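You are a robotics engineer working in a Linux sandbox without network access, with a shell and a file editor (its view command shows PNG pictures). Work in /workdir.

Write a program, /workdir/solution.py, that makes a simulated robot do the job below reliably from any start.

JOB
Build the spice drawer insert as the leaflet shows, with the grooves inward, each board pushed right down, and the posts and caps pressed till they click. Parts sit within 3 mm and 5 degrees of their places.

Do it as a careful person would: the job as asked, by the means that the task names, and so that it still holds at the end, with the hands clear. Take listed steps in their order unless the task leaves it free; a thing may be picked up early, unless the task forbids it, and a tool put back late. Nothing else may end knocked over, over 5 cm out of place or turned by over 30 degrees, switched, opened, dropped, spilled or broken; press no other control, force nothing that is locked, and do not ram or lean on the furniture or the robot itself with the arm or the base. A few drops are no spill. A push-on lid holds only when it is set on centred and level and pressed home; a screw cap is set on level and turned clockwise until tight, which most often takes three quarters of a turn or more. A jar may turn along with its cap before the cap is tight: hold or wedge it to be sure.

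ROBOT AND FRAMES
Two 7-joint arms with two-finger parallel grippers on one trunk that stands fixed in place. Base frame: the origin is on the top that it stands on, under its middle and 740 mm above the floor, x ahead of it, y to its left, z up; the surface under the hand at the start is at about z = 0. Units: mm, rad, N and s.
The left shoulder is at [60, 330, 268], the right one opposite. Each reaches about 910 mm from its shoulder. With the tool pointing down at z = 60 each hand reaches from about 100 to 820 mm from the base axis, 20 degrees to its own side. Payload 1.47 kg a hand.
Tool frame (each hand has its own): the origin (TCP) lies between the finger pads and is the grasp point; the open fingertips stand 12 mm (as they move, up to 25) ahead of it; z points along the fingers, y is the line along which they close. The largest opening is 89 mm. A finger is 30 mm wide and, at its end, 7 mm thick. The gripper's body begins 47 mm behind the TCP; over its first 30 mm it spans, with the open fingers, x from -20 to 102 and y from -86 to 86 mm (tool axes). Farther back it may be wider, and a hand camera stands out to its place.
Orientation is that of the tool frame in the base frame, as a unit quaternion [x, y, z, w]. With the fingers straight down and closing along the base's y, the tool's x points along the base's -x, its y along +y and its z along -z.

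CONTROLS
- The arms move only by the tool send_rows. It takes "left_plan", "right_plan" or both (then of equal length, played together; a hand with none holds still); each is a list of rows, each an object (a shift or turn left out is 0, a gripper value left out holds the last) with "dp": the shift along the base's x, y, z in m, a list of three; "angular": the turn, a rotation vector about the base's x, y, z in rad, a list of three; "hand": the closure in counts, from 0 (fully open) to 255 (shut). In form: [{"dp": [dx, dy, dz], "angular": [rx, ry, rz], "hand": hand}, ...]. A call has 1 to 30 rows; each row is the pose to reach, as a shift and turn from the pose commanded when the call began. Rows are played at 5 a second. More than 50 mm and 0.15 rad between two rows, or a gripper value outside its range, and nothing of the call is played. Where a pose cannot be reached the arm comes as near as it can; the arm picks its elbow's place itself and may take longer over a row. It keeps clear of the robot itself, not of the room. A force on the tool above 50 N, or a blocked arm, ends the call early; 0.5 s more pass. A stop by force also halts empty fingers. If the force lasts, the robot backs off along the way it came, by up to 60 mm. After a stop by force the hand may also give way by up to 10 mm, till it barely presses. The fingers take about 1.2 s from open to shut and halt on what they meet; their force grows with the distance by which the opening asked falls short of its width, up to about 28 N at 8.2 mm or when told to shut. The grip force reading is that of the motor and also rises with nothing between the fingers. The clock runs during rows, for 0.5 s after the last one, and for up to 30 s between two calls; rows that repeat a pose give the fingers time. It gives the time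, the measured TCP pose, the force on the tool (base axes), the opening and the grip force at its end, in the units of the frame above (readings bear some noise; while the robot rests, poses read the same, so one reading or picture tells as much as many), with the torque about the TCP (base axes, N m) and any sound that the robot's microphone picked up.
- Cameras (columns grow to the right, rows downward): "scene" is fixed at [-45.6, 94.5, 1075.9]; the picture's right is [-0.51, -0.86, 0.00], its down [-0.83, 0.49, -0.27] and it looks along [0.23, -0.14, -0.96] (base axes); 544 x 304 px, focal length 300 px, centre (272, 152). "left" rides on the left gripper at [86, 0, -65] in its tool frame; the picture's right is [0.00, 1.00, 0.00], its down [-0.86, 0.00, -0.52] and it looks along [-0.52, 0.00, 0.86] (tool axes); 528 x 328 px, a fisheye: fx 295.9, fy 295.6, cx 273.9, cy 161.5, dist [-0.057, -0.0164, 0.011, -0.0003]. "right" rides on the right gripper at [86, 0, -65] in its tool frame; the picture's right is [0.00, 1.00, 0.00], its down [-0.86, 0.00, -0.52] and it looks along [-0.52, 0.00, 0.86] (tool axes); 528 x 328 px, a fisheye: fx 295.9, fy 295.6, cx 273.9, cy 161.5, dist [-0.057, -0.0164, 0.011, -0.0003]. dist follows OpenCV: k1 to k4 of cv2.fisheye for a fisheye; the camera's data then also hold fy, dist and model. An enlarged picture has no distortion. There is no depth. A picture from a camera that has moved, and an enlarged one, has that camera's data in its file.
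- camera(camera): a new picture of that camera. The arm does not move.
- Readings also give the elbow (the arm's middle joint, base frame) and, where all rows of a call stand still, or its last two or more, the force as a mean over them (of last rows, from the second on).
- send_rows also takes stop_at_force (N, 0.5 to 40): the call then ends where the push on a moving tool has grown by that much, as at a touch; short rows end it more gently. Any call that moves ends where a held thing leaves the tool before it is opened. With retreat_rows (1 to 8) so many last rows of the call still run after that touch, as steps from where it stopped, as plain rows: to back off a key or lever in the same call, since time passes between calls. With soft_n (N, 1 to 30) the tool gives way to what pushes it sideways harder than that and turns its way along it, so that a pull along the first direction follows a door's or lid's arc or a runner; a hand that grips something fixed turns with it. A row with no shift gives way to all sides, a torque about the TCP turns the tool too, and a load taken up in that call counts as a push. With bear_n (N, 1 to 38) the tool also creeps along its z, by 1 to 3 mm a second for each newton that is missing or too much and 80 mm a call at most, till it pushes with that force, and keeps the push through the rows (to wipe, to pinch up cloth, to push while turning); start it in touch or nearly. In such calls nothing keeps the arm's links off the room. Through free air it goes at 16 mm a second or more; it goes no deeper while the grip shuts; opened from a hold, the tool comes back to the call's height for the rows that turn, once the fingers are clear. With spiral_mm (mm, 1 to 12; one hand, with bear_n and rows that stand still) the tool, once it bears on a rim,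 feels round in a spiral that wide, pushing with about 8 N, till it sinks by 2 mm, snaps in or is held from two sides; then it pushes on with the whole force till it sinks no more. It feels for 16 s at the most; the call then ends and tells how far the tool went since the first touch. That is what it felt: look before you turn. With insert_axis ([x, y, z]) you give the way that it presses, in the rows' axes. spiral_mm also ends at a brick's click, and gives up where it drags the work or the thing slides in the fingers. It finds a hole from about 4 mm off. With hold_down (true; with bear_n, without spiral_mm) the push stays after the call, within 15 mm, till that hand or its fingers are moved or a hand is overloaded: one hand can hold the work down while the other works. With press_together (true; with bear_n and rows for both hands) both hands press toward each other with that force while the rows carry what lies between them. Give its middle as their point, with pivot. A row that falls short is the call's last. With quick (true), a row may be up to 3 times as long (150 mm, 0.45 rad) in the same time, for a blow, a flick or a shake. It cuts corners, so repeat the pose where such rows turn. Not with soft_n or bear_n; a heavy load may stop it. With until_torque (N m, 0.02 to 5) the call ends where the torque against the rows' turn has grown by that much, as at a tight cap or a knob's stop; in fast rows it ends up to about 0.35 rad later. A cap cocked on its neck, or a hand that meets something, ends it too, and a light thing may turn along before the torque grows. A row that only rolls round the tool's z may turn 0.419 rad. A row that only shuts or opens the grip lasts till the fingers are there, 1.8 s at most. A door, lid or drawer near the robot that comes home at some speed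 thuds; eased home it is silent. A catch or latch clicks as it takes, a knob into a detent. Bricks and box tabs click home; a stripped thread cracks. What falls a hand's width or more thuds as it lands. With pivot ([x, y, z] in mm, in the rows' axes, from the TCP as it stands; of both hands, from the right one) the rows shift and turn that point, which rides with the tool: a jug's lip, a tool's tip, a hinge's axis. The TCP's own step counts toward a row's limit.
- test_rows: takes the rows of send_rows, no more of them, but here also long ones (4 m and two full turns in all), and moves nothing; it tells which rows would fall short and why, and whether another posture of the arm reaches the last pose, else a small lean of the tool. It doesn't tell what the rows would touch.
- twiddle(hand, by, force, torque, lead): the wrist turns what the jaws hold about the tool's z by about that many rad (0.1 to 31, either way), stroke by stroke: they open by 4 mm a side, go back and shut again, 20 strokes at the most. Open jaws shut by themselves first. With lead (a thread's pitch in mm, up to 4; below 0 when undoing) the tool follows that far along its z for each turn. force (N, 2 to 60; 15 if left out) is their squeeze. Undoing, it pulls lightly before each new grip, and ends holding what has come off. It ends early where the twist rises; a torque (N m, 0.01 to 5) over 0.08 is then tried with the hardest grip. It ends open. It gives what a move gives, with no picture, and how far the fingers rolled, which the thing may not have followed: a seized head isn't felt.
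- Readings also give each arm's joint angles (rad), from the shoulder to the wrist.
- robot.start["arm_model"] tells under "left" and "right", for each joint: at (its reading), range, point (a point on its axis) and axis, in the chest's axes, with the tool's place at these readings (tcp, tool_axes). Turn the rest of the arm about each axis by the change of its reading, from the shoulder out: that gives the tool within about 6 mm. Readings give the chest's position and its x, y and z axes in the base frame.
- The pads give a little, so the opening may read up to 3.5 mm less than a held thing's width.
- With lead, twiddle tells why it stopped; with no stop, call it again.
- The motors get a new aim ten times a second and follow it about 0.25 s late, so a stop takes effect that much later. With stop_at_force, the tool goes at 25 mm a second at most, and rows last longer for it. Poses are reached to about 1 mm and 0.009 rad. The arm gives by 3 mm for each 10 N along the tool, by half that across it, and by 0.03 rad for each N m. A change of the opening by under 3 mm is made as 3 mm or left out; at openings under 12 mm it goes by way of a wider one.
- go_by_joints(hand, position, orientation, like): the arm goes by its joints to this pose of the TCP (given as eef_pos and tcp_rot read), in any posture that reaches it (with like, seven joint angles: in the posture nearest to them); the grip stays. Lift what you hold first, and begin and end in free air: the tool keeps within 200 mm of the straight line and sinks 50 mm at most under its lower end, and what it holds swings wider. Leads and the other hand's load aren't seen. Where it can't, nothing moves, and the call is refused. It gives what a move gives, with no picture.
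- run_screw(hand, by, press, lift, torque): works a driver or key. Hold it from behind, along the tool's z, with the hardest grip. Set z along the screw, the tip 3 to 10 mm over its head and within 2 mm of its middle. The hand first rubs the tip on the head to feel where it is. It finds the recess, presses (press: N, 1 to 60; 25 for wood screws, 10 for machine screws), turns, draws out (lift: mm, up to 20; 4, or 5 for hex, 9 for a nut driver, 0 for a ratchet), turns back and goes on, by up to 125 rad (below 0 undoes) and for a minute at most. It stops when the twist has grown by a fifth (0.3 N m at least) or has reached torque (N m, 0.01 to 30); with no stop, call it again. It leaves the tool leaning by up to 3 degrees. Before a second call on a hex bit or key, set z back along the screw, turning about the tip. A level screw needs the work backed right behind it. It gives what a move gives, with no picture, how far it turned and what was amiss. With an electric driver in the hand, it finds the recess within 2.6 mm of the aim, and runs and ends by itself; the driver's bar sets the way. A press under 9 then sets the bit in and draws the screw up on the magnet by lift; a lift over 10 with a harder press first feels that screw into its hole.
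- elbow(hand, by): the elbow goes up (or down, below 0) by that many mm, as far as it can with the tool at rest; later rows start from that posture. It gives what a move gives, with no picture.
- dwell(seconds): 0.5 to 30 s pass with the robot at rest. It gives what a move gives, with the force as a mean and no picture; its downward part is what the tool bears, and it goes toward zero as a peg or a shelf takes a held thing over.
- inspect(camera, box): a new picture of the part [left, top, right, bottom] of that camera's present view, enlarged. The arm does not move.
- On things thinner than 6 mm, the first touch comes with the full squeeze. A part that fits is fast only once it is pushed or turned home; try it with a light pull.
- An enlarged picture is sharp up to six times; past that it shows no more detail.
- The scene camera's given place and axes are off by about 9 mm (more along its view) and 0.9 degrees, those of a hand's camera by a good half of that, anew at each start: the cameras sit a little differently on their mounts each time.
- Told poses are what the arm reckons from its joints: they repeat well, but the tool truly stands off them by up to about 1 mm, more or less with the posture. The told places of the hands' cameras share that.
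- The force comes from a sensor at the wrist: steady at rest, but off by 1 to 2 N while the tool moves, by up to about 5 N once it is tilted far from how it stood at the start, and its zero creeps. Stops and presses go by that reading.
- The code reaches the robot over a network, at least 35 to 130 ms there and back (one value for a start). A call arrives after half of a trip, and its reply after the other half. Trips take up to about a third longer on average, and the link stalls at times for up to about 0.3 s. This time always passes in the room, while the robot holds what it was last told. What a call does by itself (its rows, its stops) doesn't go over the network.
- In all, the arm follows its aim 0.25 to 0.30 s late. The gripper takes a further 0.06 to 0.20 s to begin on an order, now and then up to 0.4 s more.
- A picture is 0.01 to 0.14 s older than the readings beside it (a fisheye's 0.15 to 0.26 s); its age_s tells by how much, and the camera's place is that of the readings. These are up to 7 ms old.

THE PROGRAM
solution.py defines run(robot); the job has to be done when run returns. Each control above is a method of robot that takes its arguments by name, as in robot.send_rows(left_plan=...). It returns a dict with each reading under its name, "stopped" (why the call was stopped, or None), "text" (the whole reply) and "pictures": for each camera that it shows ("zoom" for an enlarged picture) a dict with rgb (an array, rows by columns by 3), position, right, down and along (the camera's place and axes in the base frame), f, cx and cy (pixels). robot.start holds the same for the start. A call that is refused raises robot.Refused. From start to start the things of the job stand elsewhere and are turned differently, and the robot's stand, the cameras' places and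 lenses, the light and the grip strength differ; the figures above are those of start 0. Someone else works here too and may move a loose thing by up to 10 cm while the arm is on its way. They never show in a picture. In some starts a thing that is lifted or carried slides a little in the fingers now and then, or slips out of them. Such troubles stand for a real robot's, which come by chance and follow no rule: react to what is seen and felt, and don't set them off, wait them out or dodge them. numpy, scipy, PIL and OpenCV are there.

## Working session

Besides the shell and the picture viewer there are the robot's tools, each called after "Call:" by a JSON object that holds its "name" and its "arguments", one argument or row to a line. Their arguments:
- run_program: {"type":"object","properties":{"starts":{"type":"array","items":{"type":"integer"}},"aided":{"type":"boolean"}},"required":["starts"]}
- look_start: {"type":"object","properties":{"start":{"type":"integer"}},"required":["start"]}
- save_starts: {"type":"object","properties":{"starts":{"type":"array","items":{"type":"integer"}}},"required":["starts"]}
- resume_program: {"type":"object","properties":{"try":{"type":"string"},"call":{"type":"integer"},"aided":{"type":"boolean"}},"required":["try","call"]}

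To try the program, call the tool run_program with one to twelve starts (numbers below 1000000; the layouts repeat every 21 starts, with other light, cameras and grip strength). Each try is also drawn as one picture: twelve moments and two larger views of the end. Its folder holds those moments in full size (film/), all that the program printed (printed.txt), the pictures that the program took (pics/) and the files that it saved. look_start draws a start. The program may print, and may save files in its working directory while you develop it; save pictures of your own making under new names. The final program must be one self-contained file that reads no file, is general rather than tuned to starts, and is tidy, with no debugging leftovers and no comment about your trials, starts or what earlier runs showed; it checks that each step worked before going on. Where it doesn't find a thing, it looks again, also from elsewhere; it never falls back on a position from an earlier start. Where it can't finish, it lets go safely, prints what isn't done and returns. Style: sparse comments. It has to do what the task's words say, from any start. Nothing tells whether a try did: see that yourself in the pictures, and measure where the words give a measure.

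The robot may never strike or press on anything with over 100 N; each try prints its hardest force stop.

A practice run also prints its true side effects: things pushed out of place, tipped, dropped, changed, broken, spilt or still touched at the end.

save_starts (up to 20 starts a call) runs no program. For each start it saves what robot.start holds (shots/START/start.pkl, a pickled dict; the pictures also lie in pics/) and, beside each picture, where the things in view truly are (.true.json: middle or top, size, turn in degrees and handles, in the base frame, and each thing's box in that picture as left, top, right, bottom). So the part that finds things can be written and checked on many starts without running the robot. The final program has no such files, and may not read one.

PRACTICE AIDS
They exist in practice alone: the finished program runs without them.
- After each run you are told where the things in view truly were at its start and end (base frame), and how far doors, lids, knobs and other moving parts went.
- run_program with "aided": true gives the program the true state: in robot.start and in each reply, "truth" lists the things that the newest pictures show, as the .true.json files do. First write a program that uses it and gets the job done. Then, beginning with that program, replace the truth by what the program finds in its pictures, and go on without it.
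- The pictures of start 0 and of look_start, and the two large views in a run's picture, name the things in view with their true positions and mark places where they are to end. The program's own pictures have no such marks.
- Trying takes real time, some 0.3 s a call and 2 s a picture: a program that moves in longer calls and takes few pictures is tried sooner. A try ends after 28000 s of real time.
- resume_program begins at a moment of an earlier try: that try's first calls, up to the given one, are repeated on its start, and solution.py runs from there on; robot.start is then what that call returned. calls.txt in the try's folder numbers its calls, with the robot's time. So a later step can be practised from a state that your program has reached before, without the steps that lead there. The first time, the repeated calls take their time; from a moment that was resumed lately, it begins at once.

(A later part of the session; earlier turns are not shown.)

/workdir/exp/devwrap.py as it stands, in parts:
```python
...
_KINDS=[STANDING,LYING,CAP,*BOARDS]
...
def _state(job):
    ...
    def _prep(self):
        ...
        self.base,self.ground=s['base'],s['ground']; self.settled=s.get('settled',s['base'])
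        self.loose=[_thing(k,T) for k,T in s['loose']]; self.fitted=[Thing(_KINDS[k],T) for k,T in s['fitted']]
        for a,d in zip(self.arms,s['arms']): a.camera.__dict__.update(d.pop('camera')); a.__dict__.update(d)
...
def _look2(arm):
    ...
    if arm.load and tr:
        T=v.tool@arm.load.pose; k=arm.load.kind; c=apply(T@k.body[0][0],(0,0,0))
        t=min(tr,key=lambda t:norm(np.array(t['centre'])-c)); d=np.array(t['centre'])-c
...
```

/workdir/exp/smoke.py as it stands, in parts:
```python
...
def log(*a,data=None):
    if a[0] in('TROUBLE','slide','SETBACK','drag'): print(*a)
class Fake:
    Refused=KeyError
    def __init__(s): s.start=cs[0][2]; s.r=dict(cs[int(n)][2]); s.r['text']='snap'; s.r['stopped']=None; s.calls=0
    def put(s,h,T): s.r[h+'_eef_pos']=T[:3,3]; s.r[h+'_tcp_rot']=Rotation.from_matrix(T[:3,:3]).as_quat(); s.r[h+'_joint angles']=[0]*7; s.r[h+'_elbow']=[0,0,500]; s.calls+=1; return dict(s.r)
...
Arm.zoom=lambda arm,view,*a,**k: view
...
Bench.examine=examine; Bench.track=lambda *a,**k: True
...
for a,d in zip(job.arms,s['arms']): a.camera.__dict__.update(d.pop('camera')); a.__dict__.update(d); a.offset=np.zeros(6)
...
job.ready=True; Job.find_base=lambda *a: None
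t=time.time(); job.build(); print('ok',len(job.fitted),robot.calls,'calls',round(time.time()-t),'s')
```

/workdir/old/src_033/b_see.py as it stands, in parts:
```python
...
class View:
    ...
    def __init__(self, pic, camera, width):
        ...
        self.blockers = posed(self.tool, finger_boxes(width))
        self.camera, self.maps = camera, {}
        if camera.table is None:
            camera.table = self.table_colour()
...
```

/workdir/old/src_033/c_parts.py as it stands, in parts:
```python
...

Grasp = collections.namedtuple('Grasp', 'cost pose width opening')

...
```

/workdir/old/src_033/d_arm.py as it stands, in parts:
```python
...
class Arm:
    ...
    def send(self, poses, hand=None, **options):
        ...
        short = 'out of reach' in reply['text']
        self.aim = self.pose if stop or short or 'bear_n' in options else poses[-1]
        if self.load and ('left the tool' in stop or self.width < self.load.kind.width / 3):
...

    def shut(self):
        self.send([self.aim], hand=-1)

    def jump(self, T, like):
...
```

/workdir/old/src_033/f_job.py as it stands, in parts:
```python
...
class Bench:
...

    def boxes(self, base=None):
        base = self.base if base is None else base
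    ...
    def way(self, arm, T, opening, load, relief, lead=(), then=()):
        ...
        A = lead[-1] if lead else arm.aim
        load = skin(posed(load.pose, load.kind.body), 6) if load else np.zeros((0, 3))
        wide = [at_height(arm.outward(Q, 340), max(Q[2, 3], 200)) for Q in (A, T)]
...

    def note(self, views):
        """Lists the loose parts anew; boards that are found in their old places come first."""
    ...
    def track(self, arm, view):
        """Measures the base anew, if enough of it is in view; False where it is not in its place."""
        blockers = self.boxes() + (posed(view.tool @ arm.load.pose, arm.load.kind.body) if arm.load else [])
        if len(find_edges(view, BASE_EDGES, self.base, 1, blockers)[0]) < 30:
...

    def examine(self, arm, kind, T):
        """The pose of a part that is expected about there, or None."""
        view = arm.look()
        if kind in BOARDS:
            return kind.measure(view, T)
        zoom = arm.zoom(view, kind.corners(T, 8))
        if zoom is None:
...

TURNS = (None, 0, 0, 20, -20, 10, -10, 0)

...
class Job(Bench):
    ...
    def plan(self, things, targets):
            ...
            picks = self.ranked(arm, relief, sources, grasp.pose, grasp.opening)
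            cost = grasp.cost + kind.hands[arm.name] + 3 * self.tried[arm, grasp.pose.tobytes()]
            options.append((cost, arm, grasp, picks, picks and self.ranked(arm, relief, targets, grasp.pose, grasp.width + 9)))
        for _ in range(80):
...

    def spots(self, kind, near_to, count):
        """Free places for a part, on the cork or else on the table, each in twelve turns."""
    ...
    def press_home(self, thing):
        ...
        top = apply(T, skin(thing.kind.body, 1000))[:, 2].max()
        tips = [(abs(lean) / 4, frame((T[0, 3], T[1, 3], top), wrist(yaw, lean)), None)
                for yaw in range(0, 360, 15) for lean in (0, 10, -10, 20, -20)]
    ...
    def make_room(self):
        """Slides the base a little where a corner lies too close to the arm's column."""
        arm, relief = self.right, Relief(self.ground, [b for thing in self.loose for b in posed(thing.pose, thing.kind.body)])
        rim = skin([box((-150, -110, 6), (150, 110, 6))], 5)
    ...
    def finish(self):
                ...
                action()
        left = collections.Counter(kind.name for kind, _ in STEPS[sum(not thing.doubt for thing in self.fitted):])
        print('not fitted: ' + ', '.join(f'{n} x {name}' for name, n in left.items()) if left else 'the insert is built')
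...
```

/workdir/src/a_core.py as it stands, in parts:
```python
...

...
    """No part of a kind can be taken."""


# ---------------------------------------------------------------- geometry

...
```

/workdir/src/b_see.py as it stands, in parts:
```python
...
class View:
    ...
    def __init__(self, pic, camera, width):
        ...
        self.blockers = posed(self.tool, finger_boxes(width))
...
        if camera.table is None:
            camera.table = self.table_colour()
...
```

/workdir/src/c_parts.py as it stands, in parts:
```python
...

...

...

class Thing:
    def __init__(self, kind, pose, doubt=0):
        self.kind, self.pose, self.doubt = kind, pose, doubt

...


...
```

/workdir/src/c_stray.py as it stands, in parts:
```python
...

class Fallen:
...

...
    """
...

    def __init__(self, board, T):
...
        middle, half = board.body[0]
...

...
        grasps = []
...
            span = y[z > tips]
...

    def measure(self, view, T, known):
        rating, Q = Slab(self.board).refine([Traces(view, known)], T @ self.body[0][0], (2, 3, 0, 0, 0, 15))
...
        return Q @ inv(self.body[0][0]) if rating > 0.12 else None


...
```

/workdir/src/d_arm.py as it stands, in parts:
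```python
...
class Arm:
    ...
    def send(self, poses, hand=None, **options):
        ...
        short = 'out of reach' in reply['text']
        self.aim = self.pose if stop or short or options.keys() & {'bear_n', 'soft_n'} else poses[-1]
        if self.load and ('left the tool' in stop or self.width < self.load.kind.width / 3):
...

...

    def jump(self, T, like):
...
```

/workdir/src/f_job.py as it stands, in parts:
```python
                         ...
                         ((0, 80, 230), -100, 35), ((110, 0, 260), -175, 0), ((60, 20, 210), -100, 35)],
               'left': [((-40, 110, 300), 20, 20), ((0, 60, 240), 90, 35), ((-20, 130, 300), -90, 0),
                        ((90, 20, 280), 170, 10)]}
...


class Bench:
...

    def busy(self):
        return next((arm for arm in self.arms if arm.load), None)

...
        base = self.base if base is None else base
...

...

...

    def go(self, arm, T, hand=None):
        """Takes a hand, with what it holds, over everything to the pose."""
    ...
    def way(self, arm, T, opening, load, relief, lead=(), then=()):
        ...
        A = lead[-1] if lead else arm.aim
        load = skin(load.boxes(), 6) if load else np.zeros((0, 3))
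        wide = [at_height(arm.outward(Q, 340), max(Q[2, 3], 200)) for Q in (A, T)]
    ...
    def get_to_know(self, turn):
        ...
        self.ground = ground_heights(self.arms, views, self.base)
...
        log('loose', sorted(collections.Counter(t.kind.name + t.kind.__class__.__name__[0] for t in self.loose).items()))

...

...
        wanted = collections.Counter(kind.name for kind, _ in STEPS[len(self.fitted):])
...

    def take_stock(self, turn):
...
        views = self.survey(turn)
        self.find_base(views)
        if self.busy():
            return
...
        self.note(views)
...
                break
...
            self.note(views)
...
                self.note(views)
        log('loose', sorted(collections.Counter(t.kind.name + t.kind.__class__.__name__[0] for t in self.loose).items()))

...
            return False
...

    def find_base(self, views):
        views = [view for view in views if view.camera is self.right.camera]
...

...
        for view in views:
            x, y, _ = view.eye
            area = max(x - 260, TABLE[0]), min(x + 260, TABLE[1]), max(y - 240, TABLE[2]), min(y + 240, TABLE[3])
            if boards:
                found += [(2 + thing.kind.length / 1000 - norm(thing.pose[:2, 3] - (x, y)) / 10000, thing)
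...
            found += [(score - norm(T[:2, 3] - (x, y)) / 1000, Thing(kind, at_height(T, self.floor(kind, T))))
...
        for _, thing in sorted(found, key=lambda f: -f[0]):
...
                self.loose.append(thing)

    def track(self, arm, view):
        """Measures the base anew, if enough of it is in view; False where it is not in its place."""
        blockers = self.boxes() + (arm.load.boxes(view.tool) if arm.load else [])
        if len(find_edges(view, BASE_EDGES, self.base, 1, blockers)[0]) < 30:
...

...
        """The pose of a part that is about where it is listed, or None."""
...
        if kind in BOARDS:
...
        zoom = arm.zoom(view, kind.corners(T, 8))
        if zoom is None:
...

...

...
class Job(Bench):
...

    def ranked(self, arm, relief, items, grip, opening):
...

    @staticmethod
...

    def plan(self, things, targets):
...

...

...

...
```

```bash
cd /workdir && cp -r src old/src_033 && cat > tmp/ed2.py <<'EOF'
from sub import *
S='c_stray.py'
sub(C,"Grasp = collections.namedtuple('Grasp', 'cost pose width opening')","Grasp = collections.namedtuple('Grasp', 'cost pose width opening slack', defaults=[0])")
sub(C,"""class Thing:
    def __init__(self, kind, pose, doubt=0):
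        self.kind, self.pose, self.doubt = kind, pose, doubt
""","""class Thing:
    def __init__(self, kind, pose, doubt=0):
        self.kind, self.pose, self.doubt = kind, pose, doubt

    def boxes(self, T=np.eye(4)):
        return posed(T @ self.pose, self.kind.body)
""")
block(S,"class Fallen:",None,'''class Fallen:
    """A board that lies astray: steep, and then taken by its faces, or flat, and then taken by its long edges.

    Its frame lies under the middle of the board as the jaws will set it straight, with x along it.
    """
    hands, turns, rest = dict(left=0, right=1), [np.eye(4)], np.eye(4)

    def __init__(self, board, T):
        self.board, self.name, self.width = board, board.name, board.width
        middle, half = board.body[0]
        line = lengthwise(apply(T, middle[:3, 3]), T[:3, 0])
        tilted = inv(line) @ T @ middle
        roll = np.degrees(np.arctan2(tilted[2, 1], tilted[1, 1]))
        quarters, reach = round(roll / 90), np.abs(tilted[2, :3]) @ half
        self.flat, self.square = quarters % 2 == 1, abs(wrap(roll, 90)) < 8
        self.inverted = abs(quarters) == 2 and bool(board.slots)
        under = frame((0, 0, reach if self.flat else board.height - reach))
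        self.pose, self.body = line @ inv(under), [(under @ tilted, half)]
        quarters *= self.flat or self.inverted
        self.straight = frame((0, 0, half[1 if self.flat else 2]), rot('x', 90 * quarters)) @ inv(middle)

    @functools.cached_property
    def grasps(self):
        _, y, z = skin(self.body, 2).T
        depths = ((0, -5), (1, 0.5)) if self.flat else ((0, z.max() - 26), (2, z.max() - 17), (5, z.max() - 11))
        grasps = []
        for (cost, tips), x, yaw, lean, room in itertools.product(depths, np.linspace(-1, 1, 9), (0, 180), (0, 15, -15, 30), (16, 9)):
            span = y[z > tips]
            width = np.ptp(span)
            tool = moved(low_pinch(x * (self.board.length / 2 - 14), yaw, lean, tip_reach(width)), 0, span.min() + width / 2, tips - 1.5)
            grasps.append(Grasp(cost + abs(x) + abs(lean) / 6 + 16 / room, tool, width, width + room, max(width - self.width - 1, 0)))
        return grasps

    def measure(self, view, T, known):
        rating, Q = Slab(self.board).refine([Traces(view, known)], T @ self.body[0][0], (2, 3, 0, 0, 0, 15))
        log('measure', round(rating, 2), gap(T @ self.body[0][0], Q))
        return Q @ inv(self.body[0][0]) if rating > 0.12 else None


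def astray(board, T):
    kind = Fallen(board, T)
    return Thing(kind, kind.pose)


def resting(kind, T):
    """What a part is once it has been set down in that pose."""
    if not isinstance(kind, Fallen):
        return Thing(kind, T)
    return astray(kind.board, T @ kind.straight) if kind.flat or kind.inverted else Thing(kind.board, T @ kind.straight, doubt=-5)
''')

block(F,"    def boxes(self, base=None):","    def go(self, arm",'''    def busy(self):
        return next((arm for arm in self.arms if arm.load), None)

    def boxes(self, base=None, but=None):
        base = self.base if base is None else base
        return [b for thing in self.loose if thing is not but for b in thing.boxes()] + [b for thing in self.fitted for b in thing.boxes(base)]

    def solids(self, but=None):
        return [] if self.base is None else self.boxes(but=but) + posed(self.base, BASE_BODY)

    def relief(self, but=None):
        return Relief(self.ground, self.solids(but))

''')
sub(F,"""    def busy(self):
        return next((arm for arm in self.arms if arm.load), None)

    def ranked(""","    def ranked(")
sub(F,"load = skin(posed(load.pose, load.kind.body), 6) if load","load = skin(load.boxes(), 6) if load")
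sub(F,"""        self.note(views)
        log('loose', sorted(collections.Counter(t.kind.name + t.kind.__class__.__name__[0] for t in self.loose).items()))

    def take_stock""","""        self.note(views, BOARDS)
        log('loose', sorted(collections.Counter(t.kind.name + t.kind.__class__.__name__[0] for t in self.loose).items()))

    def take_stock""")
block(F,"    def take_stock(self, turn):","    def find_base(",'''    def ring(self, point, turn):
        """Pictures of a place from several sides."""
        arm = self.left if point[1] > 60 else self.right
        yaw = np.degrees(np.arctan2(*(arm.shoulder[:2] - point)[::-1])) + turn
        return self.tour(arm, [view_pose((*point, 30), 310, yaw + side, lean) for side, lean in RING_VIEWS])

    def missing(self):
        wanted = collections.Counter(kind.name for kind, _ in STEPS[len(self.fitted):])
        return wanted - collections.Counter(thing.kind.name for thing in self.loose)

    def take_stock(self, turn):
        """Looks over the table again for the base and the loose parts, and for missing ones first where the hand was."""
        places = [arm.pose[:2, 3] for arm in self.arms if not arm.parked] + [self.base[:2, 3], *HAUNTS]
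        views = self.survey(turn)
        self.find_base(views)
        if self.busy():
            return
        self.loose = [thing for thing in self.loose if thing.kind in BOARDS]
        self.note(views)
        for place in places:
            if not self.missing():
                break
            log('missing', dict(self.missing()), place)
            views += self.ring(place, turn)
            self.note(views)
            while self.seek(views):
                self.note(views)
        log('loose', sorted(collections.Counter(t.kind.name + t.kind.__class__.__name__[0] for t in self.loose).items()))

    def seek(self, views):
        """Looks for a missing board in any attitude; True if one was found."""
        boards = [board for board in BOARDS if board.name in self.missing()]
        if not boards:
            return False
        traces = [Traces(view, self.solids()) for view in views]
        edges = spot_edges(traces, self.relief())
        rating, T, board = max(((*Slab(board).spot(traces, edges), board) for board in boards), key=lambda found: found[0])
        if rating > 0.34:
            P = skin(posed(T, board.body), 6)
            sunk = self.base[2, 3] * within(self.base, P, 146, 106) - P[:, 2]
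            self.loose.append(astray(board, moved(T, dz=np.clip(sunk.max(), 0, 4))))
            log('found', board.name, round(rating, 2), (T @ board.body[0][0])[:3, 3], round(yaw_of(T)), 'tilt', round(np.degrees(np.arccos(T[2, 2]))), data=_state(self))
        return rating > 0.34

''')
block(F,"    def note(self, views):","    def track(",'''    def note(self, views, boards=()):
        """Lists the loose posts and caps anew, and upright boards of the given kinds."""
        self.loose, found = [thing for thing in self.loose if not isinstance(thing.kind, Small)], []
        known = [b for thing in self.fitted for b in thing.boxes(self.base)]
        for view in views:
            x, y, _ = view.eye
            area = max(x - 260, TABLE[0]), min(x + 260, TABLE[1]), max(y - 240, TABLE[2]), min(y + 240, TABLE[3])
            if boards:
                found += [(2 + thing.kind.length / 1000 - norm(thing.pose[:2, 3] - (x, y)) / 10000, thing)
                          for thing in spot_boards(view, area, self.base, known, boards)]
            if view.smalls is None:
                view.smalls = [(score, kind, T) for kind in (LYING, STANDING, CAP) for score, T in kind.spot(view, area)]
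            found += [(score - norm(T[:2, 3] - (x, y)) / 1000, Thing(kind, at_height(T, self.floor(kind, T))))
                      for score, kind, T in view.smalls if not hidden(view.eye, apply(T, (0, 0, kind.top)), known, 3)]
        for _, thing in sorted(found, key=lambda f: -f[0]):
            P = skin([(B, half * 0.7) for B, half in thing.boxes()], 8)
            if ((thing.kind not in BOARDS or thing.kind.name in self.missing()) and self.ground_at(thing.pose, 8) <= 20
                    and not inside(P, self.boxes(), 3).any()):
                self.loose.append(thing)

''')
sub(B,"        self.camera, self.maps = camera, {}\n","        self.camera, self.maps, self.smalls = camera, {}, None\n")
sub(F,"(posed(view.tool @ arm.load.pose, arm.load.kind.body) if arm.load else [])","(arm.load.boxes(view.tool) if arm.load else [])")
sub(F,"""    def examine(self, arm, kind, T):
        \"\"\"The pose of a part that is expected about there, or None.\"\"\"
        view = arm.look()
        if kind in BOARDS:
            return kind.measure(view, T)
""","""    def examine(self, arm, thing):
        \"\"\"The pose of a part that is about where it is listed, or None.\"\"\"
        view, kind, T = arm.look(), thing.kind, thing.pose
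        if isinstance(kind, Fallen):
            return kind.measure(view, T, self.solids(but=thing))
        if kind in BOARDS:
            seen = kind.measure(view, T)
            return kind.spot(view, T) if seen is None else seen
""")
sub(F,"""               'left': [((-40, 110, 300), 20, 20), ((0, 60, 240), 90, 35), ((-20, 130, 300), -90, 0),
                        ((90, 20, 280), 170, 10)]}
""","""               'left': [((-40, 110, 300), 20, 20), ((0, 60, 240), 90, 35), ((-20, 130, 300), -90, 0),
                        ((90, 20, 280), 170, 10)]}
RING_VIEWS = (-60, 50), (-60, 0), (0, 0), (60, 0), (60, 50), (0, 45)
HAUNTS = (340, -470), (360, 130)
""")

# job
sub(F,"3 * self.tried[arm, grasp.pose.tobytes()]\n            options","3 * self.tried[self.mark(arm, grasp)]\n            options")
sub(F,"    def plan(self, things, targets):",'''    @staticmethod
    def mark(arm, grasp):
        return arm.name, *np.round(grasp.pose[:3, 3] / 3)

    def plan(self, things, targets):''')
block(F,"    def pick(self, kind, targets):","    def hover(",'''    def choose(self, kind, targets):
        """A plan for a part of the kind, which is first dragged into the open if need be."""
        things = [thing for thing in self.loose if thing.kind is kind]
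        for k in range(3 if things else 0):
            choice = self.plan(things, targets)
            if choice:
                return choice
            if k == 2 or not any(self.drag(thing) for thing in things):
                break
        raise Stuck(f'no {kind.name} can be taken')

    def pick(self, kind, targets):
        """Lifts a part of the kind so that it can be brought to one of the targets; gives the arm."""
        if self.busy():
            return self.busy()
        for _ in range(8):
            arm, thing, grasp = self.choose(kind, targets)
            T, mark = thing.pose @ grasp.pose, self.mark(arm, grasp)
            yaw, lean, _ = wrist_angles(T)
            self.tried[mark] += 1
            if kind is not LYING or lean > 0 or not self.visit(arm, view_pose(thing.pose[:3, 3], 190, yaw, 10), self.relief()):
                self.above(arm, T, 70 if isinstance(kind, Small) else 105, OPEN, grasp.opening)
            expected, seen = thing.pose, self.examine(arm, thing)
            if seen is None:
                self.loose.remove(thing)
                raise Lost(f'a {kind.name} is not where it was')
            thing.pose, T = seen, seen @ grasp.pose
            if not near(seen, expected, 8, 12):
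                self.tried[mark] -= 1
            elif self.approach(arm, T, grasp.opening, None, self.relief()):
                break
        else:
            raise Lost(f'a {kind.name} does not show clearly')
        arm.open_to(grasp.opening)
        if not near(arm.aim, T, 120, 15):
            self.go(arm, moved(T, dz=HOVER))
        self.loose.remove(thing)
        self.grasp(arm, thing, grasp)
        self.tried[mark] -= 1
        arm.follow([moved(arm.aim, dz=30)], 8)
        return arm

    def grasp(self, arm, thing, grasp, **options):
        """Goes down on the thing and shuts the fingers on it."""
        T = thing.pose @ grasp.pose
        arm.follow([moved(T, dz=42)])
        arm.follow([T], 5, stop_at_force=6)
        if not near(arm.pose, T, 3, 2):
            raise Lost(f'the fingers met something on the way to a {thing.kind.name}')
        pose = frame((inv(arm.pose) @ T)[:3, 3]) @ inv(grasp.pose)
        arm.shut(**options)
        log('grip', thing.kind.name, round(grasp.width, 1), arm.width, (inv(arm.pose) @ T)[:3, 3], arm.force)
        if not -4.5 - grasp.slack < arm.width - grasp.width < 1.5 + grasp.slack:
            raise Lost(f'the fingers did not close on a {thing.kind.name}')
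        arm.load = Thing(thing.kind, moved(pose, dy=-pose[1, 3]))

    def touch(self, arm, points, depth):
        """Sets the shut fingertips on one of the points, or up to a depth below it; gives the pose that just meets it."""
        tips = [(k + abs(lean) / 4, frame(p, wrist(yaw, lean)), None)
                for k, p in enumerate(points) for yaw in range(0, 360, 15) for lean in (0, 10, -10, 20, -20)]
        tip = self.hover(arm, tips, frame((0, 0, -TIP - 8)), 0, 35, 0).part
        arm.shut()
        goal = tip @ frame((0, 0, -TIP))
        goal = moved(goal, dz=tip[2, 3] - apply(goal, skin(finger_boxes(0), 1000))[:, 2].min())
        self.lower(arm, moved(goal, dz=-depth), 4)
        return goal

    def drag(self, thing):
        """Pulls a part under the shut fingertips to where a hand can take it more easily; False if there is no such way."""
        kind, relief, P = thing.kind, self.relief(but=thing), skin(thing.boxes(), 6) + (0, 0, 2)

        def cost(heading, length):
            shift = rot('z', heading) @ (length, 0, 0)
            blocked = [(relief.depths(P + t * shift, 2) > 0).mean() for t in (0, 0.4, 0.7, 1)]
            if max(blocked) > blocked[0] + 0.02 or self.tried['drag', heading]:
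                return np.inf
            poses = [(0, moved(thing.pose, *shift) @ turn, None) for turn in kind.turns[::3]]
            ease = min((choice.cost + grasp.cost for arm, grasp in itertools.product(self.arms, kind.grasps[::1 + len(kind.grasps) // 50])
                        for choice in self.ranked(arm, relief, poses, grasp.pose, grasp.opening)), default=30)
            return ease - min(self.room(thing.pose[:3, 3] + shift, relief), 150) / 10 + length / 30

        best, heading, length = min((cost(*way), *way) for way in itertools.product(range(0, 360, 30), (25, 55)))
        log('drag', kind.name, thing.pose[:3, 3], best, heading, length)
        if best == np.inf or self.tried['drag'] > 3:
            return False
        self.tried.update(['drag', ('drag', heading)])
        middle, half = thing.boxes()[0]
        points = apply(middle, np.outer((0, 0.5, -0.5), (half[0], 0, 0)))
        points[:, 2] += self.relief().depths(points, 2)
        for arm in sorted(self.arms, key=lambda arm: abs(norm(points[0] - arm.shoulder) - 480)):
            try:
                self.touch(arm, points, 10)
            except Trouble:
                self.withdraw()
                continue
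            shift = rot('z', heading) @ (length, 0, 0)
            arm.send([arm.aim] * 2, bear_n=8)
            with contextlib.suppress(Short):
                arm.follow([moved(arm.aim, *shift)], 4, bear_n=8)
            arm.rise(50)
            thing.pose = moved(thing.pose, *shift)
            return True
        return False

    @staticmethod
    def room(point, relief):
        """How far the point is from all that rises above a finger's reach, with low things counting as farther off."""
        P = grid(around(frame(point), 150), 6.0, point[2]).reshape(-1, 3)
        heights = relief.depths(P, 2)
        return np.min(norm(P - point) * (1 + 60 / heights.clip(1)), where=heights > 3, initial=150)

''')
block(F,"    def spots(self, kind, near_to, count):","    def align(",'''    def spots(self, kind, near_to, count, cork=True):
        """Free places for a part, each in twelve turns: on the cork or on the table, whichever is wished for first."""
        relief, body = self.relief(), skin(posed(kind.rest, kind.body), 8)
        body = np.concatenate([body + (x, y, 2) for x, y in rect(18, 18)] + [body + (0, 0, 2)])
        inner = [self.base @ flat(x, y) for y in (0, 45, -45) for x in (0, 50, -50, 85, -85)]
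        outer = sorted((flat(x, y) for x in range(180, 520, 40) for y in range(-660, 330, 40)), key=lambda T: norm(gap(T, near_to)[0]))
        poses = (T @ flat(0, 0, yaw) for T in (inner + outer if cork else outer + inner) for yaw in range(0, 360, 30))
        free = (T @ kind.rest for T in poses if relief.depth(apply(T, body * (1, 1, 0) + (0, 0, 2)), 2) < 0)
        return list(itertools.islice(free, count))

    def places(self, kind, near_to):
        """Targets for setting a part down as it is."""
        spots = self.spots(kind, near_to, 72, cork=isinstance(kind, Small))
        return [(k / 12, T, resting(kind, T)) for k, T in enumerate(spots)]

''')
block(F,"    def put_down(self, arm, targets=None):","    def stand_post(",'''    def put_down(self, arm, targets=None):
        """Sets the load down on one of the targets, or as it is on a free place close by."""
        kind = arm.load.kind
        choice = self.hover(arm, targets or self.places(kind, arm.pose), inv(arm.load.pose), arm.width + 9, 45)
        if self.lower(arm, moved(choice.tool, dz=-10), 2.5) > 50:
            raise Trouble(f'a {kind.name} met something on its way down')
        if not isinstance(kind, Small):
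            self.press(arm, 10, choice.tool[2, 3] - 12)
        if isinstance(kind, Fallen) and kind.inverted:
            self.release(arm, 12)
            arm.follow([moved(arm.aim, *(35 * arm.aim[:3, 1] + (0, 0, 12)))], 5, hand=40)
            raise Lost(f'a {kind.name} that was upside down has been laid flat')
        self.loose.append(choice.tag)
        self.release(arm)

    def hand_over(self, giver):
        """Turns a board that is held by its edges upright in the air, where the other hand takes it by its faces."""
        taker, board, held = self.arms[giver is self.left], giver.load.kind.board, giver.load.pose @ giver.load.kind.straight
        point = np.array([390, -230 * giver.side, 220])
        out = np.degrees(np.arctan2(*(point - giver.shoulder)[1::-1]))
        self.go(giver, max((frame(point, wrist(out - roll, 0, roll)) for roll in (90, -90)), key=lambda T: (T @ held)[2, 2]))
        thing = astray(board, giver.pose @ held)
        grasps = [Grasp(abs(x) / 30, pinch((x, 0, board.height - 10), yaw, 0), board.width, 28, 1)
                  for x in np.arange(-70, 71, 10) for yaw in (0, 180) if norm(apply(thing.pose, (x, 0, 0))[:2] - point[:2]) > 58]
        try:
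            giver.parked = True
            grasp = self.hover(taker, [(g.cost, thing.pose @ g.pose, g) for g in grasps], np.eye(4), 28, 110, 28).tag
        finally:
            giver.parked = False
        self.grasp(taker, thing, grasp, soft_n=4)
        giver.load = None
        giver.open_to(giver.width + 20)
        giver.follow([giver.aim @ frame((0, 0, -100))], 14)
        return taker

    def recover(self, kind):
        """Takes up a board that lies astray and sets it down upright, or at least flat in the open."""
        arm = self.busy() or self.pick(kind, self.places(kind, self.base))
        if kind.flat and kind.square and arm.width > kind.board.height - 5 and self.tried['hand over'] < 3:
            self.tried['hand over'] += 1
            arm = self.hand_over(arm)
        self.put_down(arm)

''')
sub(F,"    def release(self, arm):","    def release(self, arm, height=70):")
sub(F,"""        arm.open_to(min(arm.width + 9.5, OPEN))
        arm.rise(70)""","""        arm.open_to(min(arm.width + 9.5, OPEN))
        arm.rise(height)""")
block(F,"        tips = [(abs(lean) / 4, frame((T[0, 3], T[1, 3], top)","        self.press(arm, 22 if board",'''        goal = self.touch(arm, [(T[0, 3], T[1, 3], top)], 0)
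''')
sub(F,"Relief(self.ground, [b for thing in self.loose for b in posed(thing.pose, thing.kind.body)])","Relief(self.ground, [b for thing in self.loose for b in thing.boxes()])")
block(F,"    def withdraw(self):","    def finish(self):",'''    def withdraw(self):
        """Lifts the hands out of whatever they were doing, the empty one first."""
        for arm in sorted(self.arms, key=lambda arm: arm.load is not None):
            if not arm.parked:
                if not arm.load:
                    arm.open_to(min(arm.width + 10, OPEN))
                arm.rise(np.clip((170 if arm.load else 330) - arm.aim[2, 3], 5, 90))

    def persist(self, action):
        """Does the action, and after a setback looks round as need be and does it again."""
        lost = False
        for k, turn in enumerate(TURNS):
            try:
                if k:
                    self.withdraw()
                if lost:
                    self.take_stock(turn)
                if k % 4 == 0 < k and self.busy():
                    self.put_down(self.busy())
                return action(turn)
            except Trouble as why:
                print('setback:', why)
                log('SETBACK', why)
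                trouble, lost = why, isinstance(why, Lost) and self.ready
        raise trouble

    def step(self):
        if self.fitted and self.fitted[-1].doubt:
            return self.press_home(self.fitted[-1])
        for thing in [self.busy().load] if self.busy() else self.loose[:]:
            if isinstance(thing.kind, Fallen):
                with contextlib.suppress(Stuck):
                    return self.recover(thing.kind)
        if len(self.fitted) < 8 and not self.busy() and not near(self.base, self.settled, 15, 5):
            self.settled = self.base
            self.make_room()
        kind, seat = STEPS[len(self.fitted)]
        (self.fit_board if kind in BOARDS else self.fit_small)(kind, seat)
        self.tried.clear()

    def undone(self):
        return STEPS[sum(not thing.doubt for thing in self.fitted):]

    def build(self):
        if not self.ready:
            self.wake()
            self.persist(self.get_to_know)
        self.ready = True
        for _ in range(4 * len(STEPS)):
            if self.undone():
                self.persist(lambda _: self.step())

''')
sub(F,"for kind, _ in STEPS[sum(not thing.doubt for thing in self.fitted):])","for kind, _ in self.undone())")
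sub(F,"TURNS = (None, 0, 0, 20, -20, 10, -10, 0)","TURNS = (0, 0, 0, 20, -20, 10, -10, 0, 15, -15)")
sub(A,"""# ---------------------------------------------------------------- geometry""","""class Stuck(Lost):
    \"\"\"No part of a kind can be taken.\"\"\"


# ---------------------------------------------------------------- geometry""")
sub(D,"""    def shut(self):
        self.send([self.aim], hand=-1)
""","""    def shut(self, **options):
        self.send([self.aim] * (8 if options else 1), hand=-1, **options)
""")
sub(D,"if stop or short or 'bear_n' in options else","if stop or short or options.keys() & {'bear_n', 'soft_n'} else")
EOF
PYTHONPATH=. python tmp/ed2.py; cat > tmp/ed3.py <<'EOF'
f='/workdir/exp/devwrap.py'; s=open(f).read()
s=s.replace("def _things(l): return [(_KINDS.index(t.kind),t.pose) for t in l]","""def _things(l): return [(-1-BOARDS.index(t.kind.board),t.pose@t.kind.body[0][0]@inv(t.kind.board.body[0][0])) if isinstance(t.kind,Fallen) else (_KINDS.index(t.kind),t.pose) for t in l]
def _thing(k,T): return astray(BOARDS[-1-k],T) if k<0 else Thing(_KINDS[k],T)""")
s=s.replace("self.loose=[Thing(_KINDS[k],T) for k,T in s['loose']]","self.loose=[_thing(k,T) for k,T in s['loose']]")
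s=s.replace("T=v.tool@arm.load.pose; k=arm.load.kind;","T=v.tool@arm.load.pose; k=arm.load.kind;")
open(f,'w').write(s)
f='/workdir/exp/smoke.py'; s=open(f).read()
s=s.replace("def examine(self,arm,kind,T,*a,**k): WIDTH[0]=kind.width; return T","def examine(self,arm,thing): WIDTH[0]=thing.kind.board.height if getattr(thing.kind,'flat',0) else thing.kind.width; return thing.pose")
s=s.replace("job.ready=True;","""_ho=Job.hand_over
def ho(job,g): WIDTH[0]=g.load.kind.width; print('hand over'); return _ho(job,g)
Job.hand_over=ho
if len(sys.argv)>3:
    t=next(t for t in job.loose if t.kind is LONG_DIVIDER); job.loose.remove(t); roll=float(sys.argv[3])
    m=t.kind.body[0][0]; job.loose.append(astray(t.kind,job.base@frame((0,0,25*abs(np.cos(np.radians(roll)))+2.5),rot('x',roll))@inv(m)))
    print('drag',job.drag(next(t for t in job.loose if t.kind is CAP)), job.drag(job.loose[-1]))
job.ready=True;""")
s=s.replace("('TROUBLE','slide','SETBACK')","('TROUBLE','slide','SETBACK','drag')")
open(f,'w').write(s)
EOF
python tmp/ed3.py; ./mk.sh; cat exp/data.py; python exp/smoke.py runs/024_start9 82 70
```

```text
2072 solution.py
import sys,glob,pickle,time,os
sys.path.insert(0,'/workdir')
for _f in sorted(glob.glob('/workdir/src/*.py')): exec(compile(open(_f).read(),_f,'exec'))
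from tools_sheet import sheet
np.set_printoptions(precision=2, suppress=True, linewidth=220)
def calls(run):
    f=open(run+'/calls.pkl','rb'); out=[]
    while True:
        try: c=pickle.load(f)
        except Exception: return out
        if c[0]=='skip': out+=[out[0]]*c[1]; continue
        if isinstance(c[2],dict):
            if 'left_grip_width' in c[2]: last=c[2]
            else: c[2].update({k:v for k,v in last.items() if k.startswith(('left_','right_'))})
        out.append(c)
def pic(p): return dict(p,rgb=cv2.imdecode(p['rgb'],1))
def view_of(c,cams):
    n,kw,r=c; cam=kw['camera']; p=r['pictures'].get('zoom') or r['pictures'][cam]
    v=View(pic(p),cams[cam],r[cam+'_grip_width']); v.name=cam; v.truth=r.get('truth'); return v
TAGS='Rcal0 Rcal1 Rcal2 Rcal3 Rcal4 Rlong Rshort Rcap0 Rcap1 Lpost0 Lpost1 Lcal0 Lcal1 Lcal2'.split()
def survey(i):
    cs=calls(f'/workdir/runs/01{2 if i<10 else 3}_start{i}'); out={}; k=-1; cams={'left':Camera(),'right':Camera()}
    for c in cs:
        if c[0]=='camera': k+=1; out[TAGS[k]]=view_of(c,cams); out[TAGS[k]].zooms=[]
        if c[0]=='inspect': out[TAGS[k]].zooms.append(view_of(c,cams))
    return out
def truth(V,name):
    out={}
    for v in V.values():
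        for t in v.truth:
            if t['name']==name: out[tuple(t['centre'])]=t
    return list(out.values())
def ortho(v,x0,x1,y0,y1,res,z=0,image=None):
    X,Y=np.meshgrid(np.arange(x1,x0,-res),np.arange(y1,y0,-res),indexing='ij')
    P=np.stack([X,Y,0*X+z],-1); uv=v.px(P)
    return v.sample(v.rgb if image is None else image,uv),v.inside(uv)&~hidden(v.eye,P,v.blockers,2),P
def bgr(im): return np.ascontiguousarray(np.clip(im,0,255).astype(np.uint8)[...,::-1])
def draw(v,outline,T,scale=1,im=None,col=(0,0,255)):
    if im is None: im=cv2.resize(bgr(v.rgb),None,fx=scale,fy=scale,interpolation=cv2.INTER_CUBIC)
    for u in v.px(apply(T,outline.P)):
        if np.abs(u).max()<3000: cv2.circle(im,tuple(np.round(((u+.5)*scale-.5)*16).astype(int)),12,col,-1,cv2.LINE_AA,4)
    return im
def rectified(v,T,w,h,res,tick=1,gain=1.0):
    """picture on plane z=0 of frame T; x right, y up"""
    X,Y=np.meshgrid(np.arange(-w,w,res)+res/2,np.arange(h,-h,-res)-res/2)
    P=apply(T,np.stack([X,Y,0*X],-1)); im=bgr(v.sample(v.rgb,v.px(P))*gain)
    H,W=im.shape[:2]
    for k in range(-int(w),int(w)+1,tick):
        x=int(round((k+w)/res)); cv2.line(im,(x,H-1),(x,H-(14 if k%5==0 else 6)),(0,255,255) if k else (0,0,255),1)
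    for k in range(-int(h),int(h)+1,tick):
        y=int(round((h-k)/res)); cv2.line(im,(0,y),(14 if k%5==0 else 6,y),(0,255,255) if k else (0,0,255),1)
    return im
def profile(v,T,a,b,half=0.5,kind='bright',res=0.05):
    a,b=np.array(a,float),np.array(b,float); L=norm(b-a); u=(b-a)/L; n=np.cross(u,(0,0,1))
    s=np.arange(0,L,res); P=a+s[:,None,None]*u+np.linspace(-half,half,9)[:,None]*n
    y=v.sample(v[kind],v.px(apply(T,P))).mean(1); d=gaussian_filter1d(y,3,order=1)/res
    pk=[k for k in range(1,len(s)-1) if abs(d[k])>=abs(d[k-1]) and abs(d[k])>abs(d[k+1]) and abs(d[k])>0.15*np.abs(d).max()]
    return [(round(float((a+s[k]*u)@u),2),round(float(d[k]),2)) for k in pk]
def log(*a,**k): pass
def records(run):
    f=open(run+'/data.pkl','rb'); out=[]
    while True:
        try: out.append(pickle.load(f))
        except Exception: return out
def view_at(cs,n,mounts):
    while cs[n][0] not in ('camera','inspect'): n-=1
    cams={}
    for k,(m,t) in mounts.items(): cams[k]=Camera(); cams[k].mount=m; cams[k].table=t
    return view_of(cs[n],cams)
KINDS={'Standing':STANDING,'Lying':LYING,'Cap':CAP}
Still running in the background as job /tmp/bash_jobs.1000/34b2044a44da (pid 5420).
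```

```bash
cd /workdir && kill -- -$(cat /tmp/bash_jobs.1000/34b2044a44da/pid); timeout 100 python -X faulthandler -c "
import faulthandler,sys; faulthandler.dump_traceback_later(60,exit=True)
sys.argv=['x','runs/024_start9','82','70']; exec(open('exp/smoke.py').read())" 2>&1 | tail -30
```

```text
Timeout (0:01:00)!
Thread 0x00007f9d92312780 (most recent call first):
  File "/workdir/src/b_see.py", line 131 in mean
  File "/workdir/src/b_see.py", line 138 in match
  File "/workdir/src/b_see.py", line 151 in scan
  File "/workdir/src/c_parts.py", line 146 in spot
  File "/workdir/src/c_parts.py", line 195 in spot
  File "/workdir/src/f_job.py", line 230 in note
  File "/workdir/src/f_job.py", line 173 in take_stock
  File "/workdir/src/f_job.py", line 784 in persist
  File "/workdir/src/f_job.py", line 818 in build
  File "<string>", line 46 in <module>
  File "<string>", line 3 in <module>
```

```bash
cd /workdir && sed -i 's/^job.ready=True; Job.find_base=lambda \*a: None/job.ready=True; Job.find_base=lambda *a: None; Job.take_stock=lambda *a: sys.exit("stock")/' exp/smoke.py && time timeout 300 python -u exp/smoke.py runs/024_start9 82 70 2>&1 | tail
```

```text
drag cap [ 288. -654.    0.] -14.166494360081094 30 25
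drag long divider [ 314.75 -188.46   11.32] -11.918777614802982 120 25
drag True True
hand over
setback: a post is not on its seat
SETBACK a post is not on its seat
stock
real	0m7.438s
user	0m7.570s
sys	0m0.074s
```

```bash
cd /workdir && sed -i "s/s.r\['text'\]='snap'/s.r['text']='heard: snap'/" exp/smoke.py && for r in 70 10 175; do timeout 150 python -u exp/smoke.py runs/024_start9 82 $r 2>&1 | tail -6; done
```

```text
drag cap [ 288. -654.    0.] -14.166494360081094 30 25
drag long divider [ 314.75 -188.46   11.32] -11.918777614802982 120 25
drag True True
hand over
ok 17 750 calls 12 s
drag cap [ 288. -654.    0.] -14.166494360081094 30 25
drag long divider [ 314.75 -188.46   13.34] -12.91735398389808 120 25
drag True True
ok 17 703 calls 15 s
drag cap [ 288. -654.    0.] -14.166494360081094 30 25
drag long divider [ 314.75 -188.46   13.7 ] -12.919497655352357 120 25
drag True True
setback: a long divider that was upside down has been laid flat
SETBACK a long divider that was upside down has been laid flat
stock
```

```bash
cd /workdir && cat > exp/x_drop.py <<'EOF'


# ---- harness: let go of parts on purpose
_follow=Arm.follow
DROP={'armed':False,'left':0,'p':0,'ps':0}
def _follow2(arm,path,step=36.0,turn=0.14,hand=None,**o):
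    if arm.load and not o and DROP['left']>0 and not isinstance(arm.load.kind,Fallen):
        long=step==36.0 and len(path)>3
        p=(DROP['ps'] if isinstance(arm.load.kind,Small) else DROP['p'])*(1 if long else 0.2)
        if (DROP['armed'] and long) or RNG.random()<p:
            DROP['armed']=False; DROP['left']-=1
            poses=fill([arm.aim]+list(path),step,turn) or [arm.aim]; k=max(1,int(RNG.uniform(0,1)*len(poses)))
            name=arm.load.kind.name; arm.load=None
            if k>20: _follow(arm,poses[:k-20],step,turn); poses=poses[k-20:]; k=20
            rows=arm.rows(poses[:k+3]+[poses[:k+3][-1]])
            for r in rows[arm.name+'_plan'][max(0,k-1):]: r['hand']=round((88.7-min(arm.width+22,88))/0.3495)
            arm.read(arm.robot.send_rows(**rows)); arm.aim=arm.pose
            log('DROPPED',name,k,len(poses),arm.pose[:3,3])
            raise Lost(f'a {name} was let go')
    return _follow(arm,path,step,turn,hand,**o)
Arm.follow=_follow2
_init0=Job.__init__
def _init1(job,robot):
    global RNG
    _init0(job,robot)
    RNG=np.random.default_rng(int(abs(job.left.pose[0,3]*1000+job.right.pose[1,3]*10))+SEED)
Job.__init__=_init1
SEED=0
EOF
cat > exp/x_quick.py <<'EOF'
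def _build(job):
    job.wake(); job.persist(job.get_to_know); job.ready=True; DROP['left']=9
    for k in RNG.choice([4,6,8,10],3,replace=False):
        kind,seat=STEPS[k]; log('TEST',kind.name)
        def go(_):
            if DROP['armed']:
                arm=job.pick(kind,job.seats(kind,seat)); job.bring(arm,job.seats(kind,seat),95)
            for thing in [job.busy().load] if job.busy() else job.loose[:]:
                if isinstance(thing.kind,Fallen): log('RECOVER',thing.kind.flat,thing.kind.square,thing.kind.inverted); job.recover(thing.kind); return False
            return True
        DROP['armed']=True
        for _ in range(5):
            if job.persist(go): break
        def back(_):
            arm=job.pick(kind,job.seats(kind,seat)); log('AGAIN',kind.name); arm.look(); job.put_down(arm)
        job.persist(back)
Job.build=_build
EOF
cat exp/x_drop.py exp/x_quick.py > tmp/x.py; ./mk.sh tmp/x.py
```

```text
2117 solution.py
```

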